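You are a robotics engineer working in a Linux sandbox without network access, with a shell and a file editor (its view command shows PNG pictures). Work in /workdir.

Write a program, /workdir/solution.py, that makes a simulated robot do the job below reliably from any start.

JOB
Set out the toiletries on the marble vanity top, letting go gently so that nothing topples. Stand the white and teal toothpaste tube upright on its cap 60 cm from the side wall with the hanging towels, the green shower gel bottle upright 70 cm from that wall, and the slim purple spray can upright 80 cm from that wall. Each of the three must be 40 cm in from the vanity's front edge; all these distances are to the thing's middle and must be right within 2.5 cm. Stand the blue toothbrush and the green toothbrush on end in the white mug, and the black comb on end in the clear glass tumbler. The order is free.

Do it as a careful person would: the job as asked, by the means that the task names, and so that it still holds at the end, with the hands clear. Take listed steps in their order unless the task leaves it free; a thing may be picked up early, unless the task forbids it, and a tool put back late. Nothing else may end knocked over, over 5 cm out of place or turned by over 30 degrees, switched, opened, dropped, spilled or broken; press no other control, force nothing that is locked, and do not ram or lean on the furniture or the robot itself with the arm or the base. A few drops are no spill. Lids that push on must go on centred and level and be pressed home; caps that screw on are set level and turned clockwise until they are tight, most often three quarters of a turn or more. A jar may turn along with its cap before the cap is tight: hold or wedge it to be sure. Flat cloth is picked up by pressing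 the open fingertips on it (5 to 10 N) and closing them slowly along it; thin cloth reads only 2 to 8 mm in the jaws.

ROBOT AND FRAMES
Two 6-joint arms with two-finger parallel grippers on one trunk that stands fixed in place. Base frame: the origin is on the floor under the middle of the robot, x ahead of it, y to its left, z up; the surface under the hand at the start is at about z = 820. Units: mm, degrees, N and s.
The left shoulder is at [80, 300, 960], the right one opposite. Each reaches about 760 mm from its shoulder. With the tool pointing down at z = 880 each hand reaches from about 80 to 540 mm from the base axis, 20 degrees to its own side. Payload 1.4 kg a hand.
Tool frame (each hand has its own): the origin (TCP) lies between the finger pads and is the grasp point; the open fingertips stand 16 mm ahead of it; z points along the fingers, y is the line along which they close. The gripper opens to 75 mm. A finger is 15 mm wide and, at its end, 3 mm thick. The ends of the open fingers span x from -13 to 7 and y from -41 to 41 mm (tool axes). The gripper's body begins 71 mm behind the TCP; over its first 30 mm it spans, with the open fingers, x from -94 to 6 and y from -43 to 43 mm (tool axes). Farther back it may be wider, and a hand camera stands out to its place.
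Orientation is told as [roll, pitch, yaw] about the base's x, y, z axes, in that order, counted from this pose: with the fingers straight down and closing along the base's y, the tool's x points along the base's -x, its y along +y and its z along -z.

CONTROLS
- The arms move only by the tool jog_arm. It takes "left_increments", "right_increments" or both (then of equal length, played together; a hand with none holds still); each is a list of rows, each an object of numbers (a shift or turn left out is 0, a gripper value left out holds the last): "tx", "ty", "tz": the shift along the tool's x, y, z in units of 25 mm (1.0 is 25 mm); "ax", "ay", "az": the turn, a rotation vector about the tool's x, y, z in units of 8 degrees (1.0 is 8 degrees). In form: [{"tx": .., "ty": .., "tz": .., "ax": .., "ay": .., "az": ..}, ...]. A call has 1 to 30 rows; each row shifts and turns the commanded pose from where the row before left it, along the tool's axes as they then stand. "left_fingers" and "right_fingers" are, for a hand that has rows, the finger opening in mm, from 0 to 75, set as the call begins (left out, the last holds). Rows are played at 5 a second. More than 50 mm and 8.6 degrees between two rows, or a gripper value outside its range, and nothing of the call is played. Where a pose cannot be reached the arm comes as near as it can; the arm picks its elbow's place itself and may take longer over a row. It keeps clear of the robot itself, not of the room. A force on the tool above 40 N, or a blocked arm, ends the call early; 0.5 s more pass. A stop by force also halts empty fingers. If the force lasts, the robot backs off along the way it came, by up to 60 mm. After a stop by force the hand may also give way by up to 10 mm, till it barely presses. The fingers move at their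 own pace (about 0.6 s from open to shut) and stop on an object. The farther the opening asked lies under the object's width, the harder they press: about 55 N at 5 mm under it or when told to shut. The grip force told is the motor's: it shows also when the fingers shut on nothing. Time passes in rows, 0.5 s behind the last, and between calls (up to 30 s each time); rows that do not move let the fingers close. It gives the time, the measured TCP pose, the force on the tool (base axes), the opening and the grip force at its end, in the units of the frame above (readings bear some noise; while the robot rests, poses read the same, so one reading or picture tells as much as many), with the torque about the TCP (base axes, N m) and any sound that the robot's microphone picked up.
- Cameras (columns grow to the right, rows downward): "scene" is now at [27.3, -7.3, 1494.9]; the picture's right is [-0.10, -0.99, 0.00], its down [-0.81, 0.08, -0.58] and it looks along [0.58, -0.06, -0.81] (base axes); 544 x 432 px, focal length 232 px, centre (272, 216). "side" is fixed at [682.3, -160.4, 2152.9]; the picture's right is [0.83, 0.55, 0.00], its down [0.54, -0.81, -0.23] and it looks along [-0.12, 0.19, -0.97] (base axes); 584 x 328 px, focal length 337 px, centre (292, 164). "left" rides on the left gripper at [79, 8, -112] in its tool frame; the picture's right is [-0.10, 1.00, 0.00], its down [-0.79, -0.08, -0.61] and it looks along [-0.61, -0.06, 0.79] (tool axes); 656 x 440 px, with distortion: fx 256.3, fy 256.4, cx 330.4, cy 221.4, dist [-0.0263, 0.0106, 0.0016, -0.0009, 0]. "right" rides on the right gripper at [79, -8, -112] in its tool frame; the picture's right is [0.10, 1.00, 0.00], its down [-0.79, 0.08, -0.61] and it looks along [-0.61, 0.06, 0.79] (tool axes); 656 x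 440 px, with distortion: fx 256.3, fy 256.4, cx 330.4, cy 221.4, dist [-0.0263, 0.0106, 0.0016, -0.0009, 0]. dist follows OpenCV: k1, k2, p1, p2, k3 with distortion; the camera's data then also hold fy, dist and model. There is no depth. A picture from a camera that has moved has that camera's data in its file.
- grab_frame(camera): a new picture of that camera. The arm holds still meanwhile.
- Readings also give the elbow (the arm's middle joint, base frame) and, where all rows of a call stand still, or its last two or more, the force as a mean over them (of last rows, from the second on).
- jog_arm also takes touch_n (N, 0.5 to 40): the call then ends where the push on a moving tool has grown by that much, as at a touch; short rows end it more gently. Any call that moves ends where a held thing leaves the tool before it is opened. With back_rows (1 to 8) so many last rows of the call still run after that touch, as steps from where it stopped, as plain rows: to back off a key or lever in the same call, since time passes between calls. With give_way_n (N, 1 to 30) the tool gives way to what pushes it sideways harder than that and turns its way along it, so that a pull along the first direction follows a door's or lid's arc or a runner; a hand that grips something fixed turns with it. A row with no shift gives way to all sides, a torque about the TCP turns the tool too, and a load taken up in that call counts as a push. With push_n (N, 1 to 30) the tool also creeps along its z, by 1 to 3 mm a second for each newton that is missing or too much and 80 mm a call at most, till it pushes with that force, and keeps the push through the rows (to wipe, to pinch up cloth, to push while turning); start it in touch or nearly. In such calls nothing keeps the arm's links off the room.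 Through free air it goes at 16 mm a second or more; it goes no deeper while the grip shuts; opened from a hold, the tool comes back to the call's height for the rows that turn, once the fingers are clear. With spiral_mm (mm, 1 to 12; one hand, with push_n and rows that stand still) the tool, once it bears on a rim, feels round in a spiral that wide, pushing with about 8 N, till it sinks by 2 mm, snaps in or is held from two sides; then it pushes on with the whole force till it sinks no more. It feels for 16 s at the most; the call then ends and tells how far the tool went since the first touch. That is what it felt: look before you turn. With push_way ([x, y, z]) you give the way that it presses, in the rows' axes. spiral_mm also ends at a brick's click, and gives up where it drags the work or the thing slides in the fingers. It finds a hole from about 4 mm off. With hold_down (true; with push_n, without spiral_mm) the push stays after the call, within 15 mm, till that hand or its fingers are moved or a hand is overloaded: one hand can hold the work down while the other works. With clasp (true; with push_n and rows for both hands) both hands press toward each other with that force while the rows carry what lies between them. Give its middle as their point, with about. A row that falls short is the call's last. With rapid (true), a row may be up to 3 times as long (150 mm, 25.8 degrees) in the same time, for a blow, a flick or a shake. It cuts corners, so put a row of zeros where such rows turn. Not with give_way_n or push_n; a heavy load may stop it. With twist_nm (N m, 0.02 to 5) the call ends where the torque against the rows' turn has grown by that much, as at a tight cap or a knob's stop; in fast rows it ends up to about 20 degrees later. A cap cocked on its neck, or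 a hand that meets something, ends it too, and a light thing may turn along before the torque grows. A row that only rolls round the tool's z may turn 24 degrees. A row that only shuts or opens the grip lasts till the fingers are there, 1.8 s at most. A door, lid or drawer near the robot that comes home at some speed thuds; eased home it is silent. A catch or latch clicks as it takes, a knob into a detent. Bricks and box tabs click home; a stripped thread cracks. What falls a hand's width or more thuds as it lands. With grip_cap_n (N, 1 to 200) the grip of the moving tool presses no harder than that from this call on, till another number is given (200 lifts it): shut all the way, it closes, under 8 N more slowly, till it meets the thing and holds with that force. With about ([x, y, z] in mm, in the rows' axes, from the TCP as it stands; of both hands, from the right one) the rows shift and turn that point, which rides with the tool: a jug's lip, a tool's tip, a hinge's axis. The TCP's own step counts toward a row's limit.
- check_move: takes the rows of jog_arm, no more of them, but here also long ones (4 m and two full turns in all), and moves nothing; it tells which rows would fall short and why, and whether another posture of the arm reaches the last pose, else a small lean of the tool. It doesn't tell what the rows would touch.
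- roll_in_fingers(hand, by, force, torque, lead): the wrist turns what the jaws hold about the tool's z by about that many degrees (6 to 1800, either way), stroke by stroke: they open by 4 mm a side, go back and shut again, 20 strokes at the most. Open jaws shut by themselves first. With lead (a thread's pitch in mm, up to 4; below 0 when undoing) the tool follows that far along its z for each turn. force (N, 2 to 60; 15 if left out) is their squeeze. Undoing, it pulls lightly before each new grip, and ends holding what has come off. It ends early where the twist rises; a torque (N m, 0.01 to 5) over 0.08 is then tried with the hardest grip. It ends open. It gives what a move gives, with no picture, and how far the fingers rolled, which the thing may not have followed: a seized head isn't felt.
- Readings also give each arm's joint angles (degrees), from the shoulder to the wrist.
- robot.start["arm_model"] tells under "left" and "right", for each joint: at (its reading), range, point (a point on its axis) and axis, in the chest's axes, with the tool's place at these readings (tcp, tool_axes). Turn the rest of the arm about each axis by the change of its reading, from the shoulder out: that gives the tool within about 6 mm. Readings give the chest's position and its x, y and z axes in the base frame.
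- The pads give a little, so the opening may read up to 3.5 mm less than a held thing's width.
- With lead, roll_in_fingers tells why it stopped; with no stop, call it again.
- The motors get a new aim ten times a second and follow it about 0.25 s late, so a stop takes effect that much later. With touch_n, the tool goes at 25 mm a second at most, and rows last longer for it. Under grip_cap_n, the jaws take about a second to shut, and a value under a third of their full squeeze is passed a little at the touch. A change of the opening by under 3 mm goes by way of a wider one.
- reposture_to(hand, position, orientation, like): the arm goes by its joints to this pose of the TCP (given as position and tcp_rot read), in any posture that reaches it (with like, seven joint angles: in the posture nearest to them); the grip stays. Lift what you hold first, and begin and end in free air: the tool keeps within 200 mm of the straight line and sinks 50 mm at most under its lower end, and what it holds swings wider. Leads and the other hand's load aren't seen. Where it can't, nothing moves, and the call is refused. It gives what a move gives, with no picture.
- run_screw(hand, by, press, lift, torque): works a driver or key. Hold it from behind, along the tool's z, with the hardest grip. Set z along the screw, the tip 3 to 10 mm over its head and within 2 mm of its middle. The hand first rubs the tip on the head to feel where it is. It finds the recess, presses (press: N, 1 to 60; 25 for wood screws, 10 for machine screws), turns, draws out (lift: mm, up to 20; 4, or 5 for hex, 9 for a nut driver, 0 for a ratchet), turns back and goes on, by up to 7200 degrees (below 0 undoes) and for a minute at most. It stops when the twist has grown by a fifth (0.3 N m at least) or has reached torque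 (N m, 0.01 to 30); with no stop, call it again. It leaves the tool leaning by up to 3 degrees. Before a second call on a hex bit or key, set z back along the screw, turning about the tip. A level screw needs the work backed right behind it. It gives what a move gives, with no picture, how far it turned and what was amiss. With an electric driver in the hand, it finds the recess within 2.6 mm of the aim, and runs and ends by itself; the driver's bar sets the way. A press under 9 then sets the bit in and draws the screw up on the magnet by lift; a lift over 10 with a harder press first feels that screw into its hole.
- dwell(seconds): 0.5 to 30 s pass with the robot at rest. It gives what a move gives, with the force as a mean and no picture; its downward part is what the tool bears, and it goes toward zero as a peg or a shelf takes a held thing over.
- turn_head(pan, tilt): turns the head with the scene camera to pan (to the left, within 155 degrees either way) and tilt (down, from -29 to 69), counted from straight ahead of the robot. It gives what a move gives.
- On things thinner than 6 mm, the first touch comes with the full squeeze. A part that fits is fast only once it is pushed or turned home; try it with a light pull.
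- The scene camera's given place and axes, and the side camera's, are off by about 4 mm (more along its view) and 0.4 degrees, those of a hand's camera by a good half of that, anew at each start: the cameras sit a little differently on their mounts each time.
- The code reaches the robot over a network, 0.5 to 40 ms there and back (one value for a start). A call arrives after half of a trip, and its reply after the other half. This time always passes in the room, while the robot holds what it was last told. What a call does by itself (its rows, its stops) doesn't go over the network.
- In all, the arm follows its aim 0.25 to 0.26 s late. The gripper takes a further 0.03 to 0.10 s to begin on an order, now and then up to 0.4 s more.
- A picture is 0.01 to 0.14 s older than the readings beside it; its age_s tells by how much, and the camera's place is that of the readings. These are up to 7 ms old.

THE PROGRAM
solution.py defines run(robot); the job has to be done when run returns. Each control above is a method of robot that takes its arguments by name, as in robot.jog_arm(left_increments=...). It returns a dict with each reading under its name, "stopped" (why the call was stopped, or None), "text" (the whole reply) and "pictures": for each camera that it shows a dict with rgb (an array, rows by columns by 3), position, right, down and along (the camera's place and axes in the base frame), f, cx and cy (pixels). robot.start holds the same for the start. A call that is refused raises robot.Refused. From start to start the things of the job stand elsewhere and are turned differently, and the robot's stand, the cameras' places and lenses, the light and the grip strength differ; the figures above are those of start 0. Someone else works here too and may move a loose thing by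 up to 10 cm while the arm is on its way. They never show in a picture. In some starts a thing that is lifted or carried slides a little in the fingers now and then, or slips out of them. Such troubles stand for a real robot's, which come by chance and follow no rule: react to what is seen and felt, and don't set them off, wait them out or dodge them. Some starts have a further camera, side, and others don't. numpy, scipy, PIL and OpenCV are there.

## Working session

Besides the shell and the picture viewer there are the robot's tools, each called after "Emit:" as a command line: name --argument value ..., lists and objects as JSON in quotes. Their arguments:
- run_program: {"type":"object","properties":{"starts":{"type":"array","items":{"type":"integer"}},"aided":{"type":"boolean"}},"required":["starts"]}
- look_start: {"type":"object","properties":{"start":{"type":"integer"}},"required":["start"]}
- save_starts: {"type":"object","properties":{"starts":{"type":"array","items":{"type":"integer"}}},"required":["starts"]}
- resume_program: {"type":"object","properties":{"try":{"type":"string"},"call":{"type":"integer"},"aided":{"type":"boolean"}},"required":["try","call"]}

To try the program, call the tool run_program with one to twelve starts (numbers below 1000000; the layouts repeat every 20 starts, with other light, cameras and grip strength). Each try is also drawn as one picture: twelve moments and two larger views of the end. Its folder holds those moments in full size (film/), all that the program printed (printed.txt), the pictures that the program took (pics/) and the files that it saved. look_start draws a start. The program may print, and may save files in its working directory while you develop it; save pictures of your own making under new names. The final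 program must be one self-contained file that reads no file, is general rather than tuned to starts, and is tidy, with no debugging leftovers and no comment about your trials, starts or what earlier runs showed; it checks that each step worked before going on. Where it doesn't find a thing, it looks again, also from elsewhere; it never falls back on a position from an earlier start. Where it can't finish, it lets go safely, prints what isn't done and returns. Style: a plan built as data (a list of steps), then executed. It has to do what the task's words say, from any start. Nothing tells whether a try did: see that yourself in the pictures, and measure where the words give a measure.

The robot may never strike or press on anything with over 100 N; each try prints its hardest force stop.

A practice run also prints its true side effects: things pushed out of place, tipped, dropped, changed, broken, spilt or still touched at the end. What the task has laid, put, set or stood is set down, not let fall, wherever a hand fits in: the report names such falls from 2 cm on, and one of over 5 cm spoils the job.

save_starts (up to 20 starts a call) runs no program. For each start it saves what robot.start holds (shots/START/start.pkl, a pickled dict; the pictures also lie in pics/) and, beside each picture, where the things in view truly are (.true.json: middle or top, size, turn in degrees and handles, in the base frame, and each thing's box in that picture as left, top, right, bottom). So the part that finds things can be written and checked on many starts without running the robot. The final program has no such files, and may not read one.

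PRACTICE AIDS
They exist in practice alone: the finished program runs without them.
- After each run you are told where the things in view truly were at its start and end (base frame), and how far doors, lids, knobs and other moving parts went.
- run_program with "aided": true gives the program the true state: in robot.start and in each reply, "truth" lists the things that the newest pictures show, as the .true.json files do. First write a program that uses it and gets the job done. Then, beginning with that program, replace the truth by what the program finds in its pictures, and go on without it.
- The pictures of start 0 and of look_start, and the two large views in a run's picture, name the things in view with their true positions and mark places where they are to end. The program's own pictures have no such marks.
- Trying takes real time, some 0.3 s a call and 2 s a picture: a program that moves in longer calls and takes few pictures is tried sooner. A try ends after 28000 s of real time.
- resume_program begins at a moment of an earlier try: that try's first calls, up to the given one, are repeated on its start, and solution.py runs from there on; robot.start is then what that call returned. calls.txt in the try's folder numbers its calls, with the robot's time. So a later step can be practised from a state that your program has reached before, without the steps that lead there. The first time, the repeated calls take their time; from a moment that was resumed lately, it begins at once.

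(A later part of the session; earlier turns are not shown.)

```bash
cd /workdir; cat src/h_work.py
```

```text
# ---------------------------------------------------------------- doing the job

WALL_LOOKS = [(55, 35), (35, 40)]               # the head's pan and tilt
TOP_LOOKS = [(25, 48), (-22, 50), (3, 48)]
NOTICEABLE = 16.0                               # a shift that is more than the error of a look from afar
MOST_TRANSFERS = 40
MOST_TROUBLES = 5                               # with one thing


class Worker:
    """Does the job's steps one by one, and checks each."""

    def __init__(self, robot):
        self.arms = [Arm(robot, "left"), Arm(robot, "right")]
        self.eyes = Eyes(robot, self.arms)
        self.planners = [Planner(self.arms), Planner(self.arms, bold=True)]
        self.world = None
        self.grip = None                        # the tool's pose in the frame of the thing that it holds
        self.troubles = Counter()

    # -------- looking

    def get_bearings(self):
        """Parks the arms, calibrates them and the head, measures the vanity and finds the things."""
        views = [self.eyes.from_head(*look) for look in WALL_LOOKS]
        for arm in self.arms:
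            arm.follow([moved(arm.pose, 95 * UP), arm.rest])
        views += [self.eyes.from_head(*look) for look in TOP_LOOKS]
        self.eyes.head_error = calibrate_head(views)
        self.measure_vanity(views)
        for arm in self.arms:
            own = self.tour(arm)
            calibrate_arm(arm, own)
            views += own
        self.measure_vanity(views)
        for name, pose in find_anywhere(views, self.world, THINGS).items():
            self.note(views, name, pose)

    def tour(self, arm):
        """Views of the top from a hand that goes round high above it, and back to rest."""
        s = arm.sign
        poses = [shift(270, 210 * s, 1050) @ pointing(-25 * s, 74), shift(330, 210 * s, 1110) @ pointing(-40 * s, 35),
                 shift(380, 330 * s, 1140) @ pointing(0, 15)]
        if s > 0:
            beside_wall = shift(self.world.front + 60, self.world.left_wall - 300, 1080)
            poses += [beside_wall @ pointing(55, 48), moved(beside_wall, (-100, 0, 0)) @ pointing(50, 60)]
        views = []
        for pose in poses + [arm.rest]:
            arm.follow([pose])
            views.append(self.eyes.from_hand(arm))
        return views

    def measure_vanity(self, views):
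        front = find_edge(views, 0, 1, (150, 550), (-400, 600))
        if front is None:
            raise Trouble("the vanity's front edge is not to be seen")
        left = find_edge(views, 1, -1, (650, 1300), (front + 30, front + 600))
        right = find_edge(views, 1, 1, (-1000, -450), (front + 20, front + 400))
        if left is None:
            raise Trouble("the wall with the towels is not to be seen")
        self.world = World(front, left, -480 if right is None else right)

    def survey(self):
        """Parks the arms and checks where everything is. What is not plainly in its place is sought from all round."""
        self.park(*self.arms)
        views = [self.eyes.from_head(*look) for look in TOP_LOOKS] + [self.eyes.from_hand(arm) for arm in self.arms]
        if self.confirm(views, THINGS):
            views += [view for arm in self.arms for view in self.tour(arm)]
            doubtful = self.confirm(views, THINGS)
            found = find_anywhere(views, self.world, list(doubtful))
            for name, before in doubtful.items():
                now = judged(sights_of(views, self.world, name), name, found[name]) if name in found else None
                if now and (before is None or now.score > 1.3 * before.score + 0.3 * now.seen * bool(self.world.cup_of(name))):
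                    self.note(views, name, now.pose)
                elif before and before.quality < LEAST_QUALITY and SHAPES[name].grips and not self.world.cup_of(name):
                    self.world = self.world.without(name)

    def note(self, views, name, pose):
        """Takes down the pose of a thing that is found anew."""
        self.world = self.world.with_thing(name, pose)
        if name == "mug":
            self.world = self.world.with_thing(name, turn_to_handle(views, self.world))

    def confirm(self, views, names):
        """Refines the poses of things that show where they should be. Gives the others, with their best fits there."""
        doubtful = {}
        for name in names:
            find, cup = None, self.world.cup_of(name)
            if cup:
                find = find_in_cup(views, self.world, name, cup, self.world.things[name])
            elif name in self.world.things:
                pose = rested(name, self.world.things[name])
                find = refine_resting(sights_of(views, self.world, name), name, pose, trust=0.1)
            if find and find.quality > LEAST_QUALITY:
                self.world = self.world.with_thing(name, find.pose)
            else:
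                doubtful[name] = find
        return doubtful

    def locate(self, name, views):
        """Finds a thing at or near its last known pose. Gives its pose."""
        before = self.world.things[name]
        find = find_near(views, self.world, name, before)
        if find is None:
            raise Trouble(f"the {name} does not show where it should be")
        self.world = self.world.with_thing(name, find.pose)
        if distance(before, find.pose) > NOTICEABLE:
            self.note(views, name, find.pose)
        return self.world.things[name]

    def look_at(self, arm, name):
        """Views of a thing from a hand close by, and from elsewhere."""
        return [self.eyes.from_hand(arm), *self.eyes.from_elsewhere(arm, middle_of(name, self.world.things[name]))]

    def look_at_load(self, arm, name):
        """Sees how the hand holds a thing now. Gives the views."""
        self.check_grip(arm, name)
        self.world = self.world.with_thing(name, arm.pose @ inverse(self.grip))
        views = self.look_at(arm, name)
        self.grip = find_grip(views, self.world, name, arm.pose, self.grip)
        self.world = self.world.with_thing(name, arm.pose @ inverse(self.grip))
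        return views

    def has_moved(self, name, views):
        find = find_near(views, self.world, name, self.world.things[name])
        return find is not None and distance(find.pose, self.world.things[name]) > NOTICEABLE

    # -------- moving

    def surroundings(self, arm, held):
        """What the arm must mind besides the world: the thing that it holds, and the other arm."""
        return {"held": held and (held, inverse(self.grip)),
                "others": [link for other in self.arms if other is not arm for link in other.links(other.pose)]}

    def travel(self, arm, target, held=None):
        """Goes to a pose by a clear way; held names what the hand carries."""
        upright = bool(held) and lean_of(arm.pose @ inverse(self.grip)) < 15 and lean_of(target @ inverse(self.grip)) < 5
        path = find_path(self.world, arm, arm.pose, target, arm.opening, upright, **self.surroundings(arm, held))
        if path is None:
            raise Trouble(f"no clear way for the {arm.side} arm")
        arm.follow(path, loaded=bool(held))

    def park(self, *arms):
        for arm in arms:
            if distance(arm.pose, arm.rest) > 40:
                self.travel(arm, arm.rest)

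    def go_to_vantage(self, arm, tool, held=None):
        """Goes above and behind a tool pose, to where the hand's camera takes in what stands there, past what it holds."""
        back, up, pitch, aside, beside = grid((130, 100, 170), (100, 130, 165), (50, 42, 60), (0, -20, 20), (-120, 120) if held else [0])
        heading = turn("z", bearing(tool[:3, 2]) + aside)
        poses = shift(*place_of(tool)) @ heading @ shift(-back, beside, up) @ pointing(0, pitch)
        room = np.minimum(self.world.clearance(arm, poses, arm.opening, **self.surroundings(arm, held)), 4 * arm.leeway(poses))
        merit = np.minimum(room, ENOUGH_ROOM) + 8 * arm.sees(poses, np.array([*place_of(tool)[:2], TOP - 25]))
        self.travel(arm, poses[merit.argmax()], held)

    def back_off(self, arm, name):
        """Draws the open hand straight back from a thing, as far as there is room."""
        way = arm.pose @ shift(z=-np.linspace(0.2, 1, 5) * standoff_from(self.world.things[name]))
        room = self.world.without(name).clearance(arm, way, arm.opening, meeting=dict.fromkeys([*SHAPES, "top"], FREELY))
        arm.settle(way[max(np.cumprod(room > -3).sum() - 1, 0)], within=12)

    # -------- picking and placing

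    def close_in(self, move):
        """Brings the open hand before a thing, looking at it on the way. Gives its pose, or None if it has been moved."""
        arm, name, pose = move.arm, move.thing, move.start

        def as_planned():
            tool, planned = pose @ move.grip, move.start @ move.grip
            return distance(tool, planned) < 18 and np.linalg.norm(turn_between(tool, planned)) < (20 if stands(pose) else 10)

        if stands(pose):
            self.go_to_vantage(arm, pose @ move.grip)
            pose = self.locate(name, self.look_at(arm, name))
        if as_planned():
            before = move.start @ move.grip @ shift(z=-standoff_from(pose))
            self.travel(arm, before)
            arm.settle(before, within=6)
            pose = self.locate(name, self.look_at(arm, name))
        return pose if as_planned() else None

    def take(self, move):
        """Grasps a thing and lifts it; does not if the thing turns out to have been moved."""
        arm, name, opening = move.arm, move.thing, opening_for(move.thing, move.grip)
        arm.set_fingers(opening)
        pose = self.close_in(move)
        if pose is None:
            return
        if stands(pose):
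            tool = moved(move.start @ move.grip, place_of(pose) - place_of(move.start))
            arm.settle(tool @ shift(z=-60), within=3)
            arm.settle(tool)
            arm.grasp(SHAPES[name].force)
        else:
            tool = pose @ move.grip
            slant = abs(tool[2, 1]) * opening / 2
            arm.settle(moved(tool, (12 + slant) * UP))
            arm.lower(tool, 14 if tool[2, 3] < TOP + FINGERTIP + 3 else 0)
            arm.grasp(SHAPES[name].force, slant)
        grip = inverse(pose) @ arm.pose
        self.grip = grip @ shift(y=(inverse(grip) @ shift(z=grip[2, 3]))[1, 3])
        self.check_grip(arm, name)
        arm.settle(moved(arm.pose, LIFT * UP), within=6, pace=8)
        self.check_grip(arm, name)

    def holds(self, arm, name):
        width = width_between_fingers(name, self.grip)
        return max(0.35 * width - 3, 1.0) < arm.opening < width + 14

    def check_grip(self, arm, name):
        if not self.holds(arm, name):
            raise Trouble(f"the fingers stand at {arm.opening:.0f} mm and do not hold the {name}")

    def go_over(self, arm, name, goals, goal):
        above = moved(goal, goals.height_to_clear * UP) @ self.grip
        if distance(arm.pose, above) > 12 or np.linalg.norm(turn_between(arm.pose, above)) > 5:
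            self.travel(arm, above, name)
        arm.settle(above, within=2.5)
        self.check_grip(arm, name)

    def line_up(self, arm, name, goals, goal):
        """Brings a slim thing over its goal, and sees that grip and cup are as thought. Gives the goal."""
        cup_unsure = bool(goals.cup)
        for _ in range(5):
            if cup_unsure:
                self.go_to_vantage(arm, goal @ self.grip, name)
                views = self.look_at_load(arm, name)
                self.locate(goals.cup, views)
                self.confirm(views, self.world.contents(goals.cup))
                goal = self.best_goal(arm, name, goals)
            self.go_over(arm, name, goals, goal)
            grip, views = self.grip, self.look_at_load(arm, name)
            cup_unsure = goals.cup and self.has_moved(goals.cup, views)
            if not cup_unsure and distance(grip, self.grip) < 9 and np.linalg.norm(turn_between(grip, self.grip)) < 6:
                return goal
            goal = self.best_goal(arm, name, goals)
        raise Trouble(f"the {name} or its goal does not keep still")

    def best_goal(self, arm, name, goals):
        for planner in self.planners:
            if best := planner.best_goal(self.world, arm, name, self.grip, goals):
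                return best[0]
        raise Trouble(f"the {name} cannot be set down as it is held now")

    def put(self, arm, name, goals, goal):
        """Carries a held thing to its goal, sets it down by feel and lets go. One that has slid is down sooner."""
        for too_high in (12, 22, 35) if goals.cup else (45,):
            if not SHAPES[name].stands:
                goal = self.line_up(arm, name, goals, goal)
            self.go_over(arm, name, goals, goal)
            if not arm.lower(goal @ self.grip, 25):
                raise Trouble(f"the {name} meets nothing to stand on")
            self.check_grip(arm, name)
            if arm.pose[2, 3] - (goal @ self.grip)[2, 3] < too_high:
                return self.let_go(arm, name, goals.cup)
            arm.settle(moved(goal, goals.height_to_clear * UP) @ self.grip, within=6)
        raise Trouble(f"the {name} meets something before it is down")

    def let_go(self, arm, name, cup=None):
        """Opens the hand gently, draws it back and looks how the thing has come to rest."""
        pose, opening = arm.pose @ inverse(self.grip), opening_for(name, self.grip, cup)
        arm.relax()
        arm.set_fingers(arm.opening + 6, SHAPES[name].force, rows=3)
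        arm.set_fingers(opening, rows=3)
        tool, self.grip, self.world = arm.pose, None, self.world.with_thing(name, pose)
        self.back_off(arm, name)
        if stands(pose):
            self.go_to_vantage(arm, tool)
        views = self.look_at(arm, name)
        if not cup:
            self.locate(name, views)
        elif self.confirm(views, self.world.contents(cup)):
            raise Trouble(f"the {name} does not show plainly in the {cup}")

    def recover(self, move):
        """Frees the hand: what it still holds is set down where there is room, at best where it came from."""
        arm, name = move.arm, move.thing
        if self.grip is not None:
            self.world = self.world.with_thing(name, move.start)
            for goals in [goals_as(move.start), *goals_aside(self.world, name)[:12]]:
                if self.grip is not None and self.holds(arm, name):
                    with suppress(Trouble):
                        self.put(arm, name, goals, self.best_goal(arm, name, goals))
        if self.grip is not None:
            if self.holds(arm, name):
                arm.lower(moved(arm.pose, (TOP - arm.pose[2, 3]) * UP), 0)
            self.world = self.world.with_thing(name, rested(name, arm.pose @ inverse(self.grip)))
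            self.grip = None
            arm.set_fingers(opening_for(name, move.grip))
            self.back_off(arm, name)

    def carry_out(self, move):
        try:
            self.park(*(arm for arm in self.arms if arm is not move.arm))
            self.take(move)
            if self.grip is not None:
                self.put(move.arm, move.thing, move.goals, move.goal)
        except Trouble as trouble:
            print(f"Trouble with the {move.thing}: {trouble}.")
            self.troubles[move.thing] += 1
            with suppress(Trouble):
                self.recover(move)
            self.survey()

    # -------- the job

    def is_done(self, step):
        if step.cup:
            return self.world.cup_of(step.thing) == step.cup
        pose = self.world.things.get(step.thing)
        return pose is not None and stands(pose) and np.abs(place_of(pose) - self.world.spot(step))[:2].max() < TOLERANCE / 2

    def can_try(self, step):
        return (not self.is_done(step) and self.troubles[step.thing] < MOST_TROUBLES and not self.world.cup_of(step.thing)
                and all(name in self.world.things for name in (step.thing, step.cup) if name))

    def work_through(self, steps):
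        """Does what is left of the steps, until a fresh look at the whole top shows nothing more to do."""
        surveyed = False
        for _ in range(MOST_TRANSFERS):
            left = [step for step in steps if self.can_try(step)]
            move = next(filter(None, (planner.next_transfer(self.world, left) for planner in self.planners)), None)
            if move:
                self.carry_out(move)
            elif surveyed:
                return
            else:
                self.survey()
            surveyed = not move
        self.park(*self.arms)


def run(robot):
    worker = Worker(robot)
    try:
        worker.get_bearings()
        worker.work_through(JOB)
    except Trouble as trouble:
        print(f"Stopped: {trouble}.")
    left = [step.thing for step in JOB if worker.world is None or not worker.is_done(step)]
    print("Not done: " + ", ".join(left) + "." if left else "All six things are in their places.")
```

```bash
cd /workdir; cat src/f_fit.py src/f_z_eyes.py
```

```text
# ---------------------------------------------------------------- fitting shapes to pictures

LEAST_QUALITY = 0.11    # below this a find is not believed


@cache
def stations_of(name):
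    """Heights along a thing, with its section, the section's slope and the share of colour there."""
    shape = SHAPES[name]
    count = int(np.clip(shape.height / 9, 6, 20))
    heights = (np.arange(count) + 0.5) * shape.height / count
    slope = np.subtract(shape.section(heights + 4), shape.section(heights - 4)) / 8
    paint = sum((share * (heights > low) * (heights <= high) for low, high, share in shape.paint), np.zeros(count))
    return [np.float32(values) for values in (heights, shape.section(heights), slope, paint)]


@cache
def rings_of(name):
    """Points on a thing's end faces and circles: place, tangent, end (-1, 1, or 0 if always seen), length."""
    shape = SHAPES[name]
    rings = [(0.0, *shape.section(0), -1), (shape.height, *shape.section(shape.height), 1)]
    rings = [ring for ring in rings if ring[0] not in dict(shape.rings)] + [(z, r, r, 0) for z, r in shape.rings]
    parts = []
    for z, a, b, end in rings:
        angle = np.linspace(0, 2 * np.pi, int(np.clip(max(a, b) / 8, 1, 12)) * 4 + 1) + np.pi / 4 * (a < 10)
        power = 0.5 if shape.boxy else 1
        x, y = (size * np.sign(wave) * np.abs(wave)**power for size, wave in ((a, np.cos(angle)), (b, np.sin(angle))))
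        corners = np.stack([x, y, np.full_like(x, z)], -1)
        chord = np.diff(corners, axis=0)
        length = np.linalg.norm(chord, axis=1)
        parts.append(((corners[1:] + corners[:-1]) / 2 * (1.01, 1.01, 1), chord / length[:, None], np.full(len(chord), end), length))
    return [np.float32(np.concatenate(column).T) for column in zip(*parts)]


class Sight:
    """A view, with what is in front of the thing sought blanked out."""

    def __init__(self, view, things):
        self.view = view
        self.limit = np.where(view.free > 0.5, np.float32(1e4), np.float32(0))
        for name, pose in things.items():
            if name not in ("basin", "tumbler"):
                skin = carry(pose, surface_of(name))
                self.hide(skin, view.project(middle_of(name, pose))[1] + SHAPES[name].half.max())
                if SHAPES[name].floor:
                    self.hide(skin, view.project(skin)[1].min(), but=skin[-8:])

    def hide(self, corners, depth, but=None):
        """Blanks what lies deeper than depth within a body's outline, but not within another's."""
        clear, shut = np.ones((2, *self.limit.shape), np.uint8)
        self.view.blank(clear, corners, 1)
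        if but is not None:
            self.view.blank(shut, but, 0)
        np.minimum(self.limit, np.float32(depth), out=self.limit, where=(clear == 0) & (shut == 1))

    def ignore(self, line, width):
        """Blanks a band of so many mm round a line whose edges belong to something else."""
        pixels, depth = self.view.project(line)
        if depth.min() > 25:
            thickness = int(width * self.view.focal[0] / depth.mean()) + 2
            cv2.polylines(self.limit, [(16 * pixels).round().astype(np.int32)], False, 0, thickness, shift=4)

    def takes_in(self, name, poses):
        """Which of a thing's poses lie in the picture at least in part."""
        pixels, depth = self.view.project(middle_of(name, poses))
        size = (SHAPES[name].height / 2 + SHAPES[name].half.max()) * self.view.focal / np.maximum(depth, 1)[:, None]
        return (depth > 25) & (np.abs(pixels - self.view.centre) < self.view.centre + size).all(1)

    def shows(self, pixels, depth):
        return (depth > 25) & (depth < self.view.sample(self.limit, pixels, cv2.INTER_NEAREST))

    def tinted(self, colour, points):
        """Above 0 where a point shows near a patch of the colour, below 0 where it shows elsewhere."""
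        pixels, depth = self.view.project(points)
        return self.shows(pixels, depth) * (self.view.sample(widened(self.view.tint(colour), 4), pixels) - 0.15)

    def evidence(self, name, poses, slack=0):
        """For each pose: how well the picture bears the thing out (1 at best), and the share of it in view."""
        view, shape = self.view, SHAPES[name]
        heights, half, slope, paint = stations_of(name)
        project = view.projector(poses)
        eye = np.einsum("nji,nj->ni", poses[:, :3, :3], place_of(view.pose) - place_of(poses)).astype(np.float32)
        toward_x, toward_y = eye[:, :1] / half[0], eye[:, 1:2] / half[1]
        spread = np.arccos(np.minimum(1 / (np.hypot(toward_x, toward_y) + 1e-6), 1))
        angle = np.arctan2(toward_y, toward_x) + spread * np.float32([-1, 1, -0.5, 0, 0.5])[:, None, None]
        cos, sin = np.cos(angle), np.sin(angle)
        skin, skin_depth = project(cos * half[0], sin * half[1], heights)
        skin_seen = self.shows(skin, skin_depth)
        ahead = project(cos[:2] * (half[0] + slope[0]), sin[:2] * (half[1] + slope[1]), heights + 1)[0]

        ring, tangent, end, length = rings_of(name)
        to_eye = eye.T[..., None] - ring[:, None]
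        on_outline = (end == 0) | ((to_eye[2] * end > 0) != (to_eye[0] * tangent[1] > to_eye[1] * tangent[0]))
        rim, rim_depth = project(*ring)
        spacing, rim_weight = shape.height / len(heights), on_outline * length
        side_weight, rim_seen = skin_seen[:2] * spacing, rim_weight * self.shows(rim, rim_depth)
        whole = 2 * shape.height + rim_weight.sum(1)
        score = 2 * ((side_weight * view.edge_along(skin[:2], ahead, slack)).sum((0, 2))
                     + (rim_seen * view.edge_along(rim, project(*(ring + tangent))[0], slack)).sum(1)) / whole
        share = (side_weight.sum((0, 2)) + rim_seen.sum(1)) / whole
        if not shape.colour:
            return score, share

        across = skin[:2] - skin[1::-1]
        beside = skin[:2] + across * (0.1 + (2.5 + slack) / (np.hypot(across[..., :1], across[..., 1:]) + 0.5))
        tint, paint, seen = view.tint(shape.colour), paint / paint.sum(), skin_seen[2:]
        within = (seen * view.sample(tint, skin[2:])).mean(0)
        without = (seen[::2] * view.sample(tint, beside)).max(0)
        match = (1.4 * within - 0.8 * without - 0.4 * seen.mean(0)) @ paint - within @ ((paint == 0) * min(paint.max() / 2, 0.07))
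        for height, way in shape.borders:
            half_width, half_depth = shape.section(height)
            at = np.abs(heights - height).argmin()
            x, y = cos[3, :, at, None] * np.float32(half_width), sin[3, :, at, None] * np.float32(half_depth)
            steps = np.float32([2, 5, 9, 14]) * way
            inner, depth = project(x, y, height + steps)
            outer = view.sample(tint, project(x, y, height - steps)[0])
            if height in (0, shape.height):
                outer = np.minimum(outer, view.sample(tint, project(-x, -y, height - steps)[0]))
            shown = self.shows(inner, depth).all(1) & self.shows(*project(x, y, height - steps)).all(1)
            match += shown * (np.maximum.accumulate(view.sample(tint, inner), 1) - outer - 0.25).mean(1) * 0.6 / len(shape.borders)
        if shape.bristles:
            tuft = heights > shape.bristles
            match += 0.5 * (seen[..., tuft] * (view.sample(view.speckle(), skin[2:, :, tuft]) - 0.3)).mean((0, 2))
        return (score + match) / 2, share


def evidence(sights, name, poses, slack=0.0):
    """The evidence and the share in view, summed over sights; slack is in mm."""
    total = np.zeros((2, len(poses)))
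    for sight in sights:
        inside = sight.takes_in(name, poses).nonzero()[0]
        for part in (inside[first:first + 1500] for first in range(0, len(inside), 1500)):
            away = np.median(distance(sight.view.pose, poses[inside]))
            pixels = min((0, 2, 4, 8), key=lambda size: abs(size - slack * sight.view.focal[0] / away))
            total[:, part] += sight.evidence(name, poses[part], pixels)
    return total


def climb(merit_of, spread, rounds=6, count=120):
    """The parameters near zero with the greatest merit, found by ever closer random trials."""
    dice = np.random.default_rng(0)
    best, spread = np.zeros(len(spread)), np.array(spread, float)
    for _ in range(rounds):
        trials = best + spread * np.vstack([0 * best, dice.normal(size=(count, len(best)))])
        order = np.argsort(-merit_of(trials))
        best = trials[order[0]]
        spread = 0.35 * spread + 0.6 * trials[order[:count // 10]].std(0)
    return best


@dataclass
class Find:
    """A pose for a thing, the evidence for it, and how much of the thing the sights show, summed."""
    pose: np.ndarray
    score: float
    seen: float

    @property
    def quality(self):
        return self.score / (self.seen + 0.15)


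def judged(sights, name, pose, slack=2.0):
    return Find(pose, *evidence(sights, name, pose[None], slack)[:, 0])


def mark_of(name):
    """The height on a thing at which its colour is surest."""
    low, high, _ = max(SHAPES[name].paint, key=lambda band: band[2], default=(0, 0, 0))
    return (low + high) / 2


def lying(name):
    """The pose of a thing that lies on its side along x, with its mark over the origin."""
    shape = SHAPES[name]
    balance = 0.42 * shape.height
    props = [(low + (high - low) * (balance - a) / (b - a), (low - high) / (b - a))
             for (a, _, low), (b, _, high) in itertools.combinations(shape.profile, 2) if a < balance < b]
    above, slope = max(props)
    pose = shift(z=TOP + above) @ turn("y", 90 + np.degrees(slope)) @ turn("z", 90) @ shift(z=-balance)
    return moved(pose, (balance - mark_of(name), 0, 0))


def rested(name, pose):
    """The nearest pose in which a thing rests on the top."""
    if stands(pose) and SHAPES[name].stands:
        return shift(*place_of(pose)[:2], TOP) @ turn("z", bearing(pose[:3, 0]))
    return shift(*carry(pose, mark_of(name) * UP[None])[0, :2]) @ turn("z", bearing(pose[:3, 2])) @ lying(name)


def ways_to_rest(name):
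    """Poses in which a thing can rest on the top with its mark over the origin."""
    shape, ways = SHAPES[name], []
    if shape.stands:
        ways.append(shift(z=TOP) @ turn("z", np.arange(0, 180, 22.5) if shape.flat and name != "basin" else [0]))
    if shape.grips:
        ways.append(turn("z", np.arange(0, 180 if shape.either_end else 360, 9.0)) @ lying(name))
    return ways


def refine_resting(sights, name, pose, reach=8.0, trust=0.0):
    """Slides and turns a thing on the top until it fits best; with trust, it strays only for good evidence."""
    turning = 3 * (SHAPES[name].flat and name != "basin") if stands(pose) else 1
    pivot, change = carry(pose, mark_of(name) * UP[None])[0], np.zeros(3)

    def varied(changes):
        return shift(*(pivot + changes * (1, 1, 0)).T) @ turn("z", changes[:, 2]) @ moved(pose, -pivot)

    def merit(changes, slack):
        return evidence(sights, name, varied(changes), slack)[0] - trust * np.log1p((changes / 6)**2).sum(1)

    for slack in (reach / 2, reach / 4):
        change += climb(lambda steps: merit(change + steps, slack), np.array([1.5, 1.5, turning]) * slack, rounds=4, count=70)
    return judged(sights, name, varied(change[None])[0])


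def search_top(sights, name, low, high, keep=3):
    """The best distinct poses for a thing resting on the top between two corners, the best first."""
    colour, spacing = SHAPES[name].colour, 20 if name == "basin" else 8 if SHAPES[name].colour else 12
    x, y = grid(np.arange(low[0], high[0], spacing), np.arange(low[1], high[1], spacing))
    trials = []
    for ways in ways_to_rest(name):
        likely = np.arange(len(x))
        if colour:
            marks = np.stack([x, y, np.full_like(x, carry(ways[0], mark_of(name) * UP[None])[0, 2])], -1)
            votes = sum(sight.tinted(colour, marks) for sight in sights)
            likely = np.argsort(-votes)[:min((votes > 0.2).sum(), 160)]
        trials.append((shift(x[likely], y[likely])[:, None] @ ways).reshape(-1, 4, 4))
    trials = np.concatenate(trials)
    if not len(trials):
        return []
    score = evidence(sights, name, trials, 0.6 * spacing)[0]
    ends = carry(trials, np.outer((0, SHAPES[name].height), UP))
    finds = []
    while len(finds) < keep and score.max() > 0:
        best = score.argmax()
        finds.append(refine_resting(sights, name, trials[best], spacing))
        score[np.linalg.norm(ends - ends[best], axis=-1).max(1) < 45] = 0
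    return sorted(finds, key=lambda find: -find.score)


def sights_of(views, world, name):
    return [Sight(view, world.without(name).things) for view in views]


def overlap(name, pose, other, at):
    """Whether two things would take up the same room."""
    def within(name, pose, other, at):
        return gap_to_thing(carry(pose, np.outer(np.linspace(0.2, 0.8, 7) * SHAPES[name].height, UP)), other, at).mean() < 4
    return within(name, pose, other, at) or within(other, at, name, pose)


def free_finds(finds, world, name):
    """The finds that are good enough, and where no other thing is known to be."""
    return [find for find in finds if find.quality > LEAST_QUALITY
            and not any(overlap(name, find.pose, other, at) for other, at in world.without(name).things.items())]


def best_together(choices):
    """One find or none for each thing, so that no two overlap and the scores add up to the most."""
    if not choices:
        return 0.0, {}
    name, *others = choices
    options = []
    for find in choices[name]:
        left = {other: [rival for rival in choices[other] if not overlap(name, find.pose, other, rival.pose)] for other in others}
        score, chosen = best_together(left)
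        options.append((score + find.score, {name: find.pose, **chosen}))
        if all(not choices[other] or left[other] and left[other][0] is choices[other][0] for other in others):
            break
    else:
        options.append(best_together({other: choices[other] for other in others}))
    return max(options, key=lambda option: option[0])


def find_anywhere(views, world, names):
    """Searches the whole top for the named things; gives the poses of those that are found."""
    known, so_far, choices = world.without(*names), world.without(*names), {}
    for name in names:
        finds = search_top(sights_of(views, so_far, name), name, *world.corners)
        choices[name] = free_finds(finds, known, name)
        for find in free_finds(finds, so_far, name)[:1]:
            so_far = so_far.with_thing(name, find.pose)
    return best_together(choices)[1]


def find_near(views, world, name, guess):
    """Seeks a thing where it should be and as far round as it may have been moved; None if it does not show."""
    world = world.without(*world.contents(name))
    sights, middle = sights_of(views, world, name), middle_of(name, guess)[:2]
    unmoved = refine_resting(sights, name, rested(name, guess), trust=0.03)
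    low, high = world.corners
    finds = search_top(sights, name, np.maximum(middle - 170, low), np.minimum(middle + 170, high), keep=2)
    finds = [find for find in finds if find.score > 1.2 * unmoved.score + 0.05 and find.quality > 1.2 * unmoved.quality] + [unmoved]
    return next(iter(free_finds(finds, world, name)), None)


def centred_on(view, world, cup):
    """The view, with its camera shifted a little so that a cup shows just where it is thought to be."""
    pose, sights = world.things[cup], sights_of([view], world.without(*world.contents(cup)), cup)
    toward = middle_of(cup, pose) - place_of(view.pose)
    across = leaning_along(toward)[:3, :2].T

    def merit(shifts):
        return evidence(sights, cup, shift(*(shifts @ across).T) @ pose, 2.0)[0] - 0.02 * np.log1p((shifts / 5)**2).sum(1)

    trials = np.stack(grid(*[np.arange(-12, 12.1, 1.5)] * 2), -1)
    centred = copy(view)
    centred.pose = moved(view.pose, -trials[merit(trials).argmax()] @ across)
    return centred


def turn_to_handle(views, world):
    """The mug's pose, with x toward its handle; where no handle shows, it is taken to be hidden."""
    poses = world.things["mug"] @ turn("z", np.arange(0, 360, 5))
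    sights = [Sight(centred_on(view, world, "mug"), world.things) for view in views]
    score, seen = evidence(sights, "handle", handle_of(poses), 2.0)
    return poses[(score - 0.08 * seen).argmax()]


def find_in_cup(views, world, name, cup, guess):
    """The pose of a thing that stands on a cup's floor and leans on its rim."""
    shape, sights = SHAPES[cup], sights_of([centred_on(view, world, cup) for view in views], world, name)
    floor, half_width = place_of(world.things[cup]) + shape.floor * UP, SHAPES[name].section(2)[0]
    at_floor, at_rim = (np.sqrt((shape.section(z)[0] - 4)**2 - half_width**2) - 2 for z in (shape.floor, shape.height))
    for sight in sights:
        sight.ignore(place_of(world.things[cup] @ turn("z", np.arange(0, 361, 15)) @ shift(shape.half[0] - 2, 0, shape.height)), 4)
        for other in set(world.contents(cup)) - {name}:
            sight.ignore(carry(world.things[other], np.outer((0, SHAPES[other].height), UP)), 10)

    def leaning(values):
        foot_x, foot_y, toward, inward = values.T
        rim = (at_rim - inward[:, None]) * turn("z", toward)[:, :3, 0] + (shape.height - shape.floor) * UP
        foot = shift(foot_x, foot_y)
        return moved(foot @ leaning_along(rim - place_of(foot)) @ turn("z", toward + 90), floor)

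    def merit(values, slack):
        poses = leaning(values)
        unlike = np.linalg.norm(poses[:, :3, 2] - guess[:3, 2], axis=1)
        astray = np.maximum(np.hypot(values[:, 0], values[:, 1]) - at_floor, 0) + values[:, 3]**2 / 25
        return evidence(sights, name, poses, slack)[0] - 0.1 * unlike - 0.05 * astray

    trials = np.stack(grid(np.arange(-28, 29, 7), np.arange(-28, 29, 7), np.arange(0, 360, 7.5), [1]), -1)
    trials = trials[np.argsort(-merit(trials, 4.0))]
    starts = trials[np.sort(np.unique(trials[:, 2] // 30, return_index=True)[1])[:5]]
    bests = np.array([start + climb(lambda steps: merit(start + steps, 2.0), (4, 4, 4, 2), 4, 70) for start in starts])
    return judged(sights, name, leaning(bests)[merit(bests, 2.0).argmax()])


def find_grip(views, world, name, tool, grip):
    """The grip that the pictures show: a held thing may have slid along itself, or swung between the fingers."""
    sights = sights_of(views, world, name)
    likely = np.array([8.0, 4.0, 4.0, 1.5, 1.0])

    def held(changes):
        slide, swing, deeper, aside, roll = changes.T
        return shift(0, aside, deeper) @ turn("y", swing) @ turn("z", roll) @ inverse(grip) @ shift(z=slide)

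    def merit(changes, slack):
        return evidence(sights, name, tool @ held(changes), slack)[0] - 0.05 * np.log1p((changes / likely)**2).sum(1)

    trials = np.stack(grid(np.arange(-54, 37, 6), np.arange(-35, 36, 5), (-8, 0, 8), [0], [0]), -1)
    change = trials[merit(trials, 4.0).argmax()]
    for slack in (3.0, 1.5):
        change = change + climb(lambda steps: merit(change + steps, slack), likely * slack / 5)
    return inverse(held(change[None])[0])
class Eyes:
    """Takes pictures and places them in the base frame."""

    def __init__(self, robot, arms):
        self.robot, self.arms = robot, arms
        self.head_error = np.eye(4)

    def picture(self, camera):
        """A picture, taken once everything has come to rest."""
        reading = self.robot.dwell(seconds=0.8)
        for arm in self.arms:
            arm.reading = reading
        return self.robot.grab_frame(camera=camera)["pictures"][camera]

    def from_hand(self, arm):
        view = View(self.picture(arm.side), arm)
        view.pose = arm.true_from_read(view.read_pose @ inverse(arm.mount)) @ arm.mount @ arm.mount_error
        view.hide_robot(self.arms)
        return view

    def from_head(self, pan, tilt):
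        self.robot.turn_head(pan=float(pan), tilt=float(tilt))
        view = View(self.picture("scene"))
        view.pose = view.read_pose @ self.head_error
        view.hide_robot(self.arms)
        return view

    def from_elsewhere(self, arm, place):
        """Views of a place at which an arm works: from the head, and from the other hand if that faces it."""
        facing = [other for other in self.arms if other is not arm and other.sees(other.pose, place)]
        return [self.from_head(bearing(place), 48), *map(self.from_hand, facing)]
```

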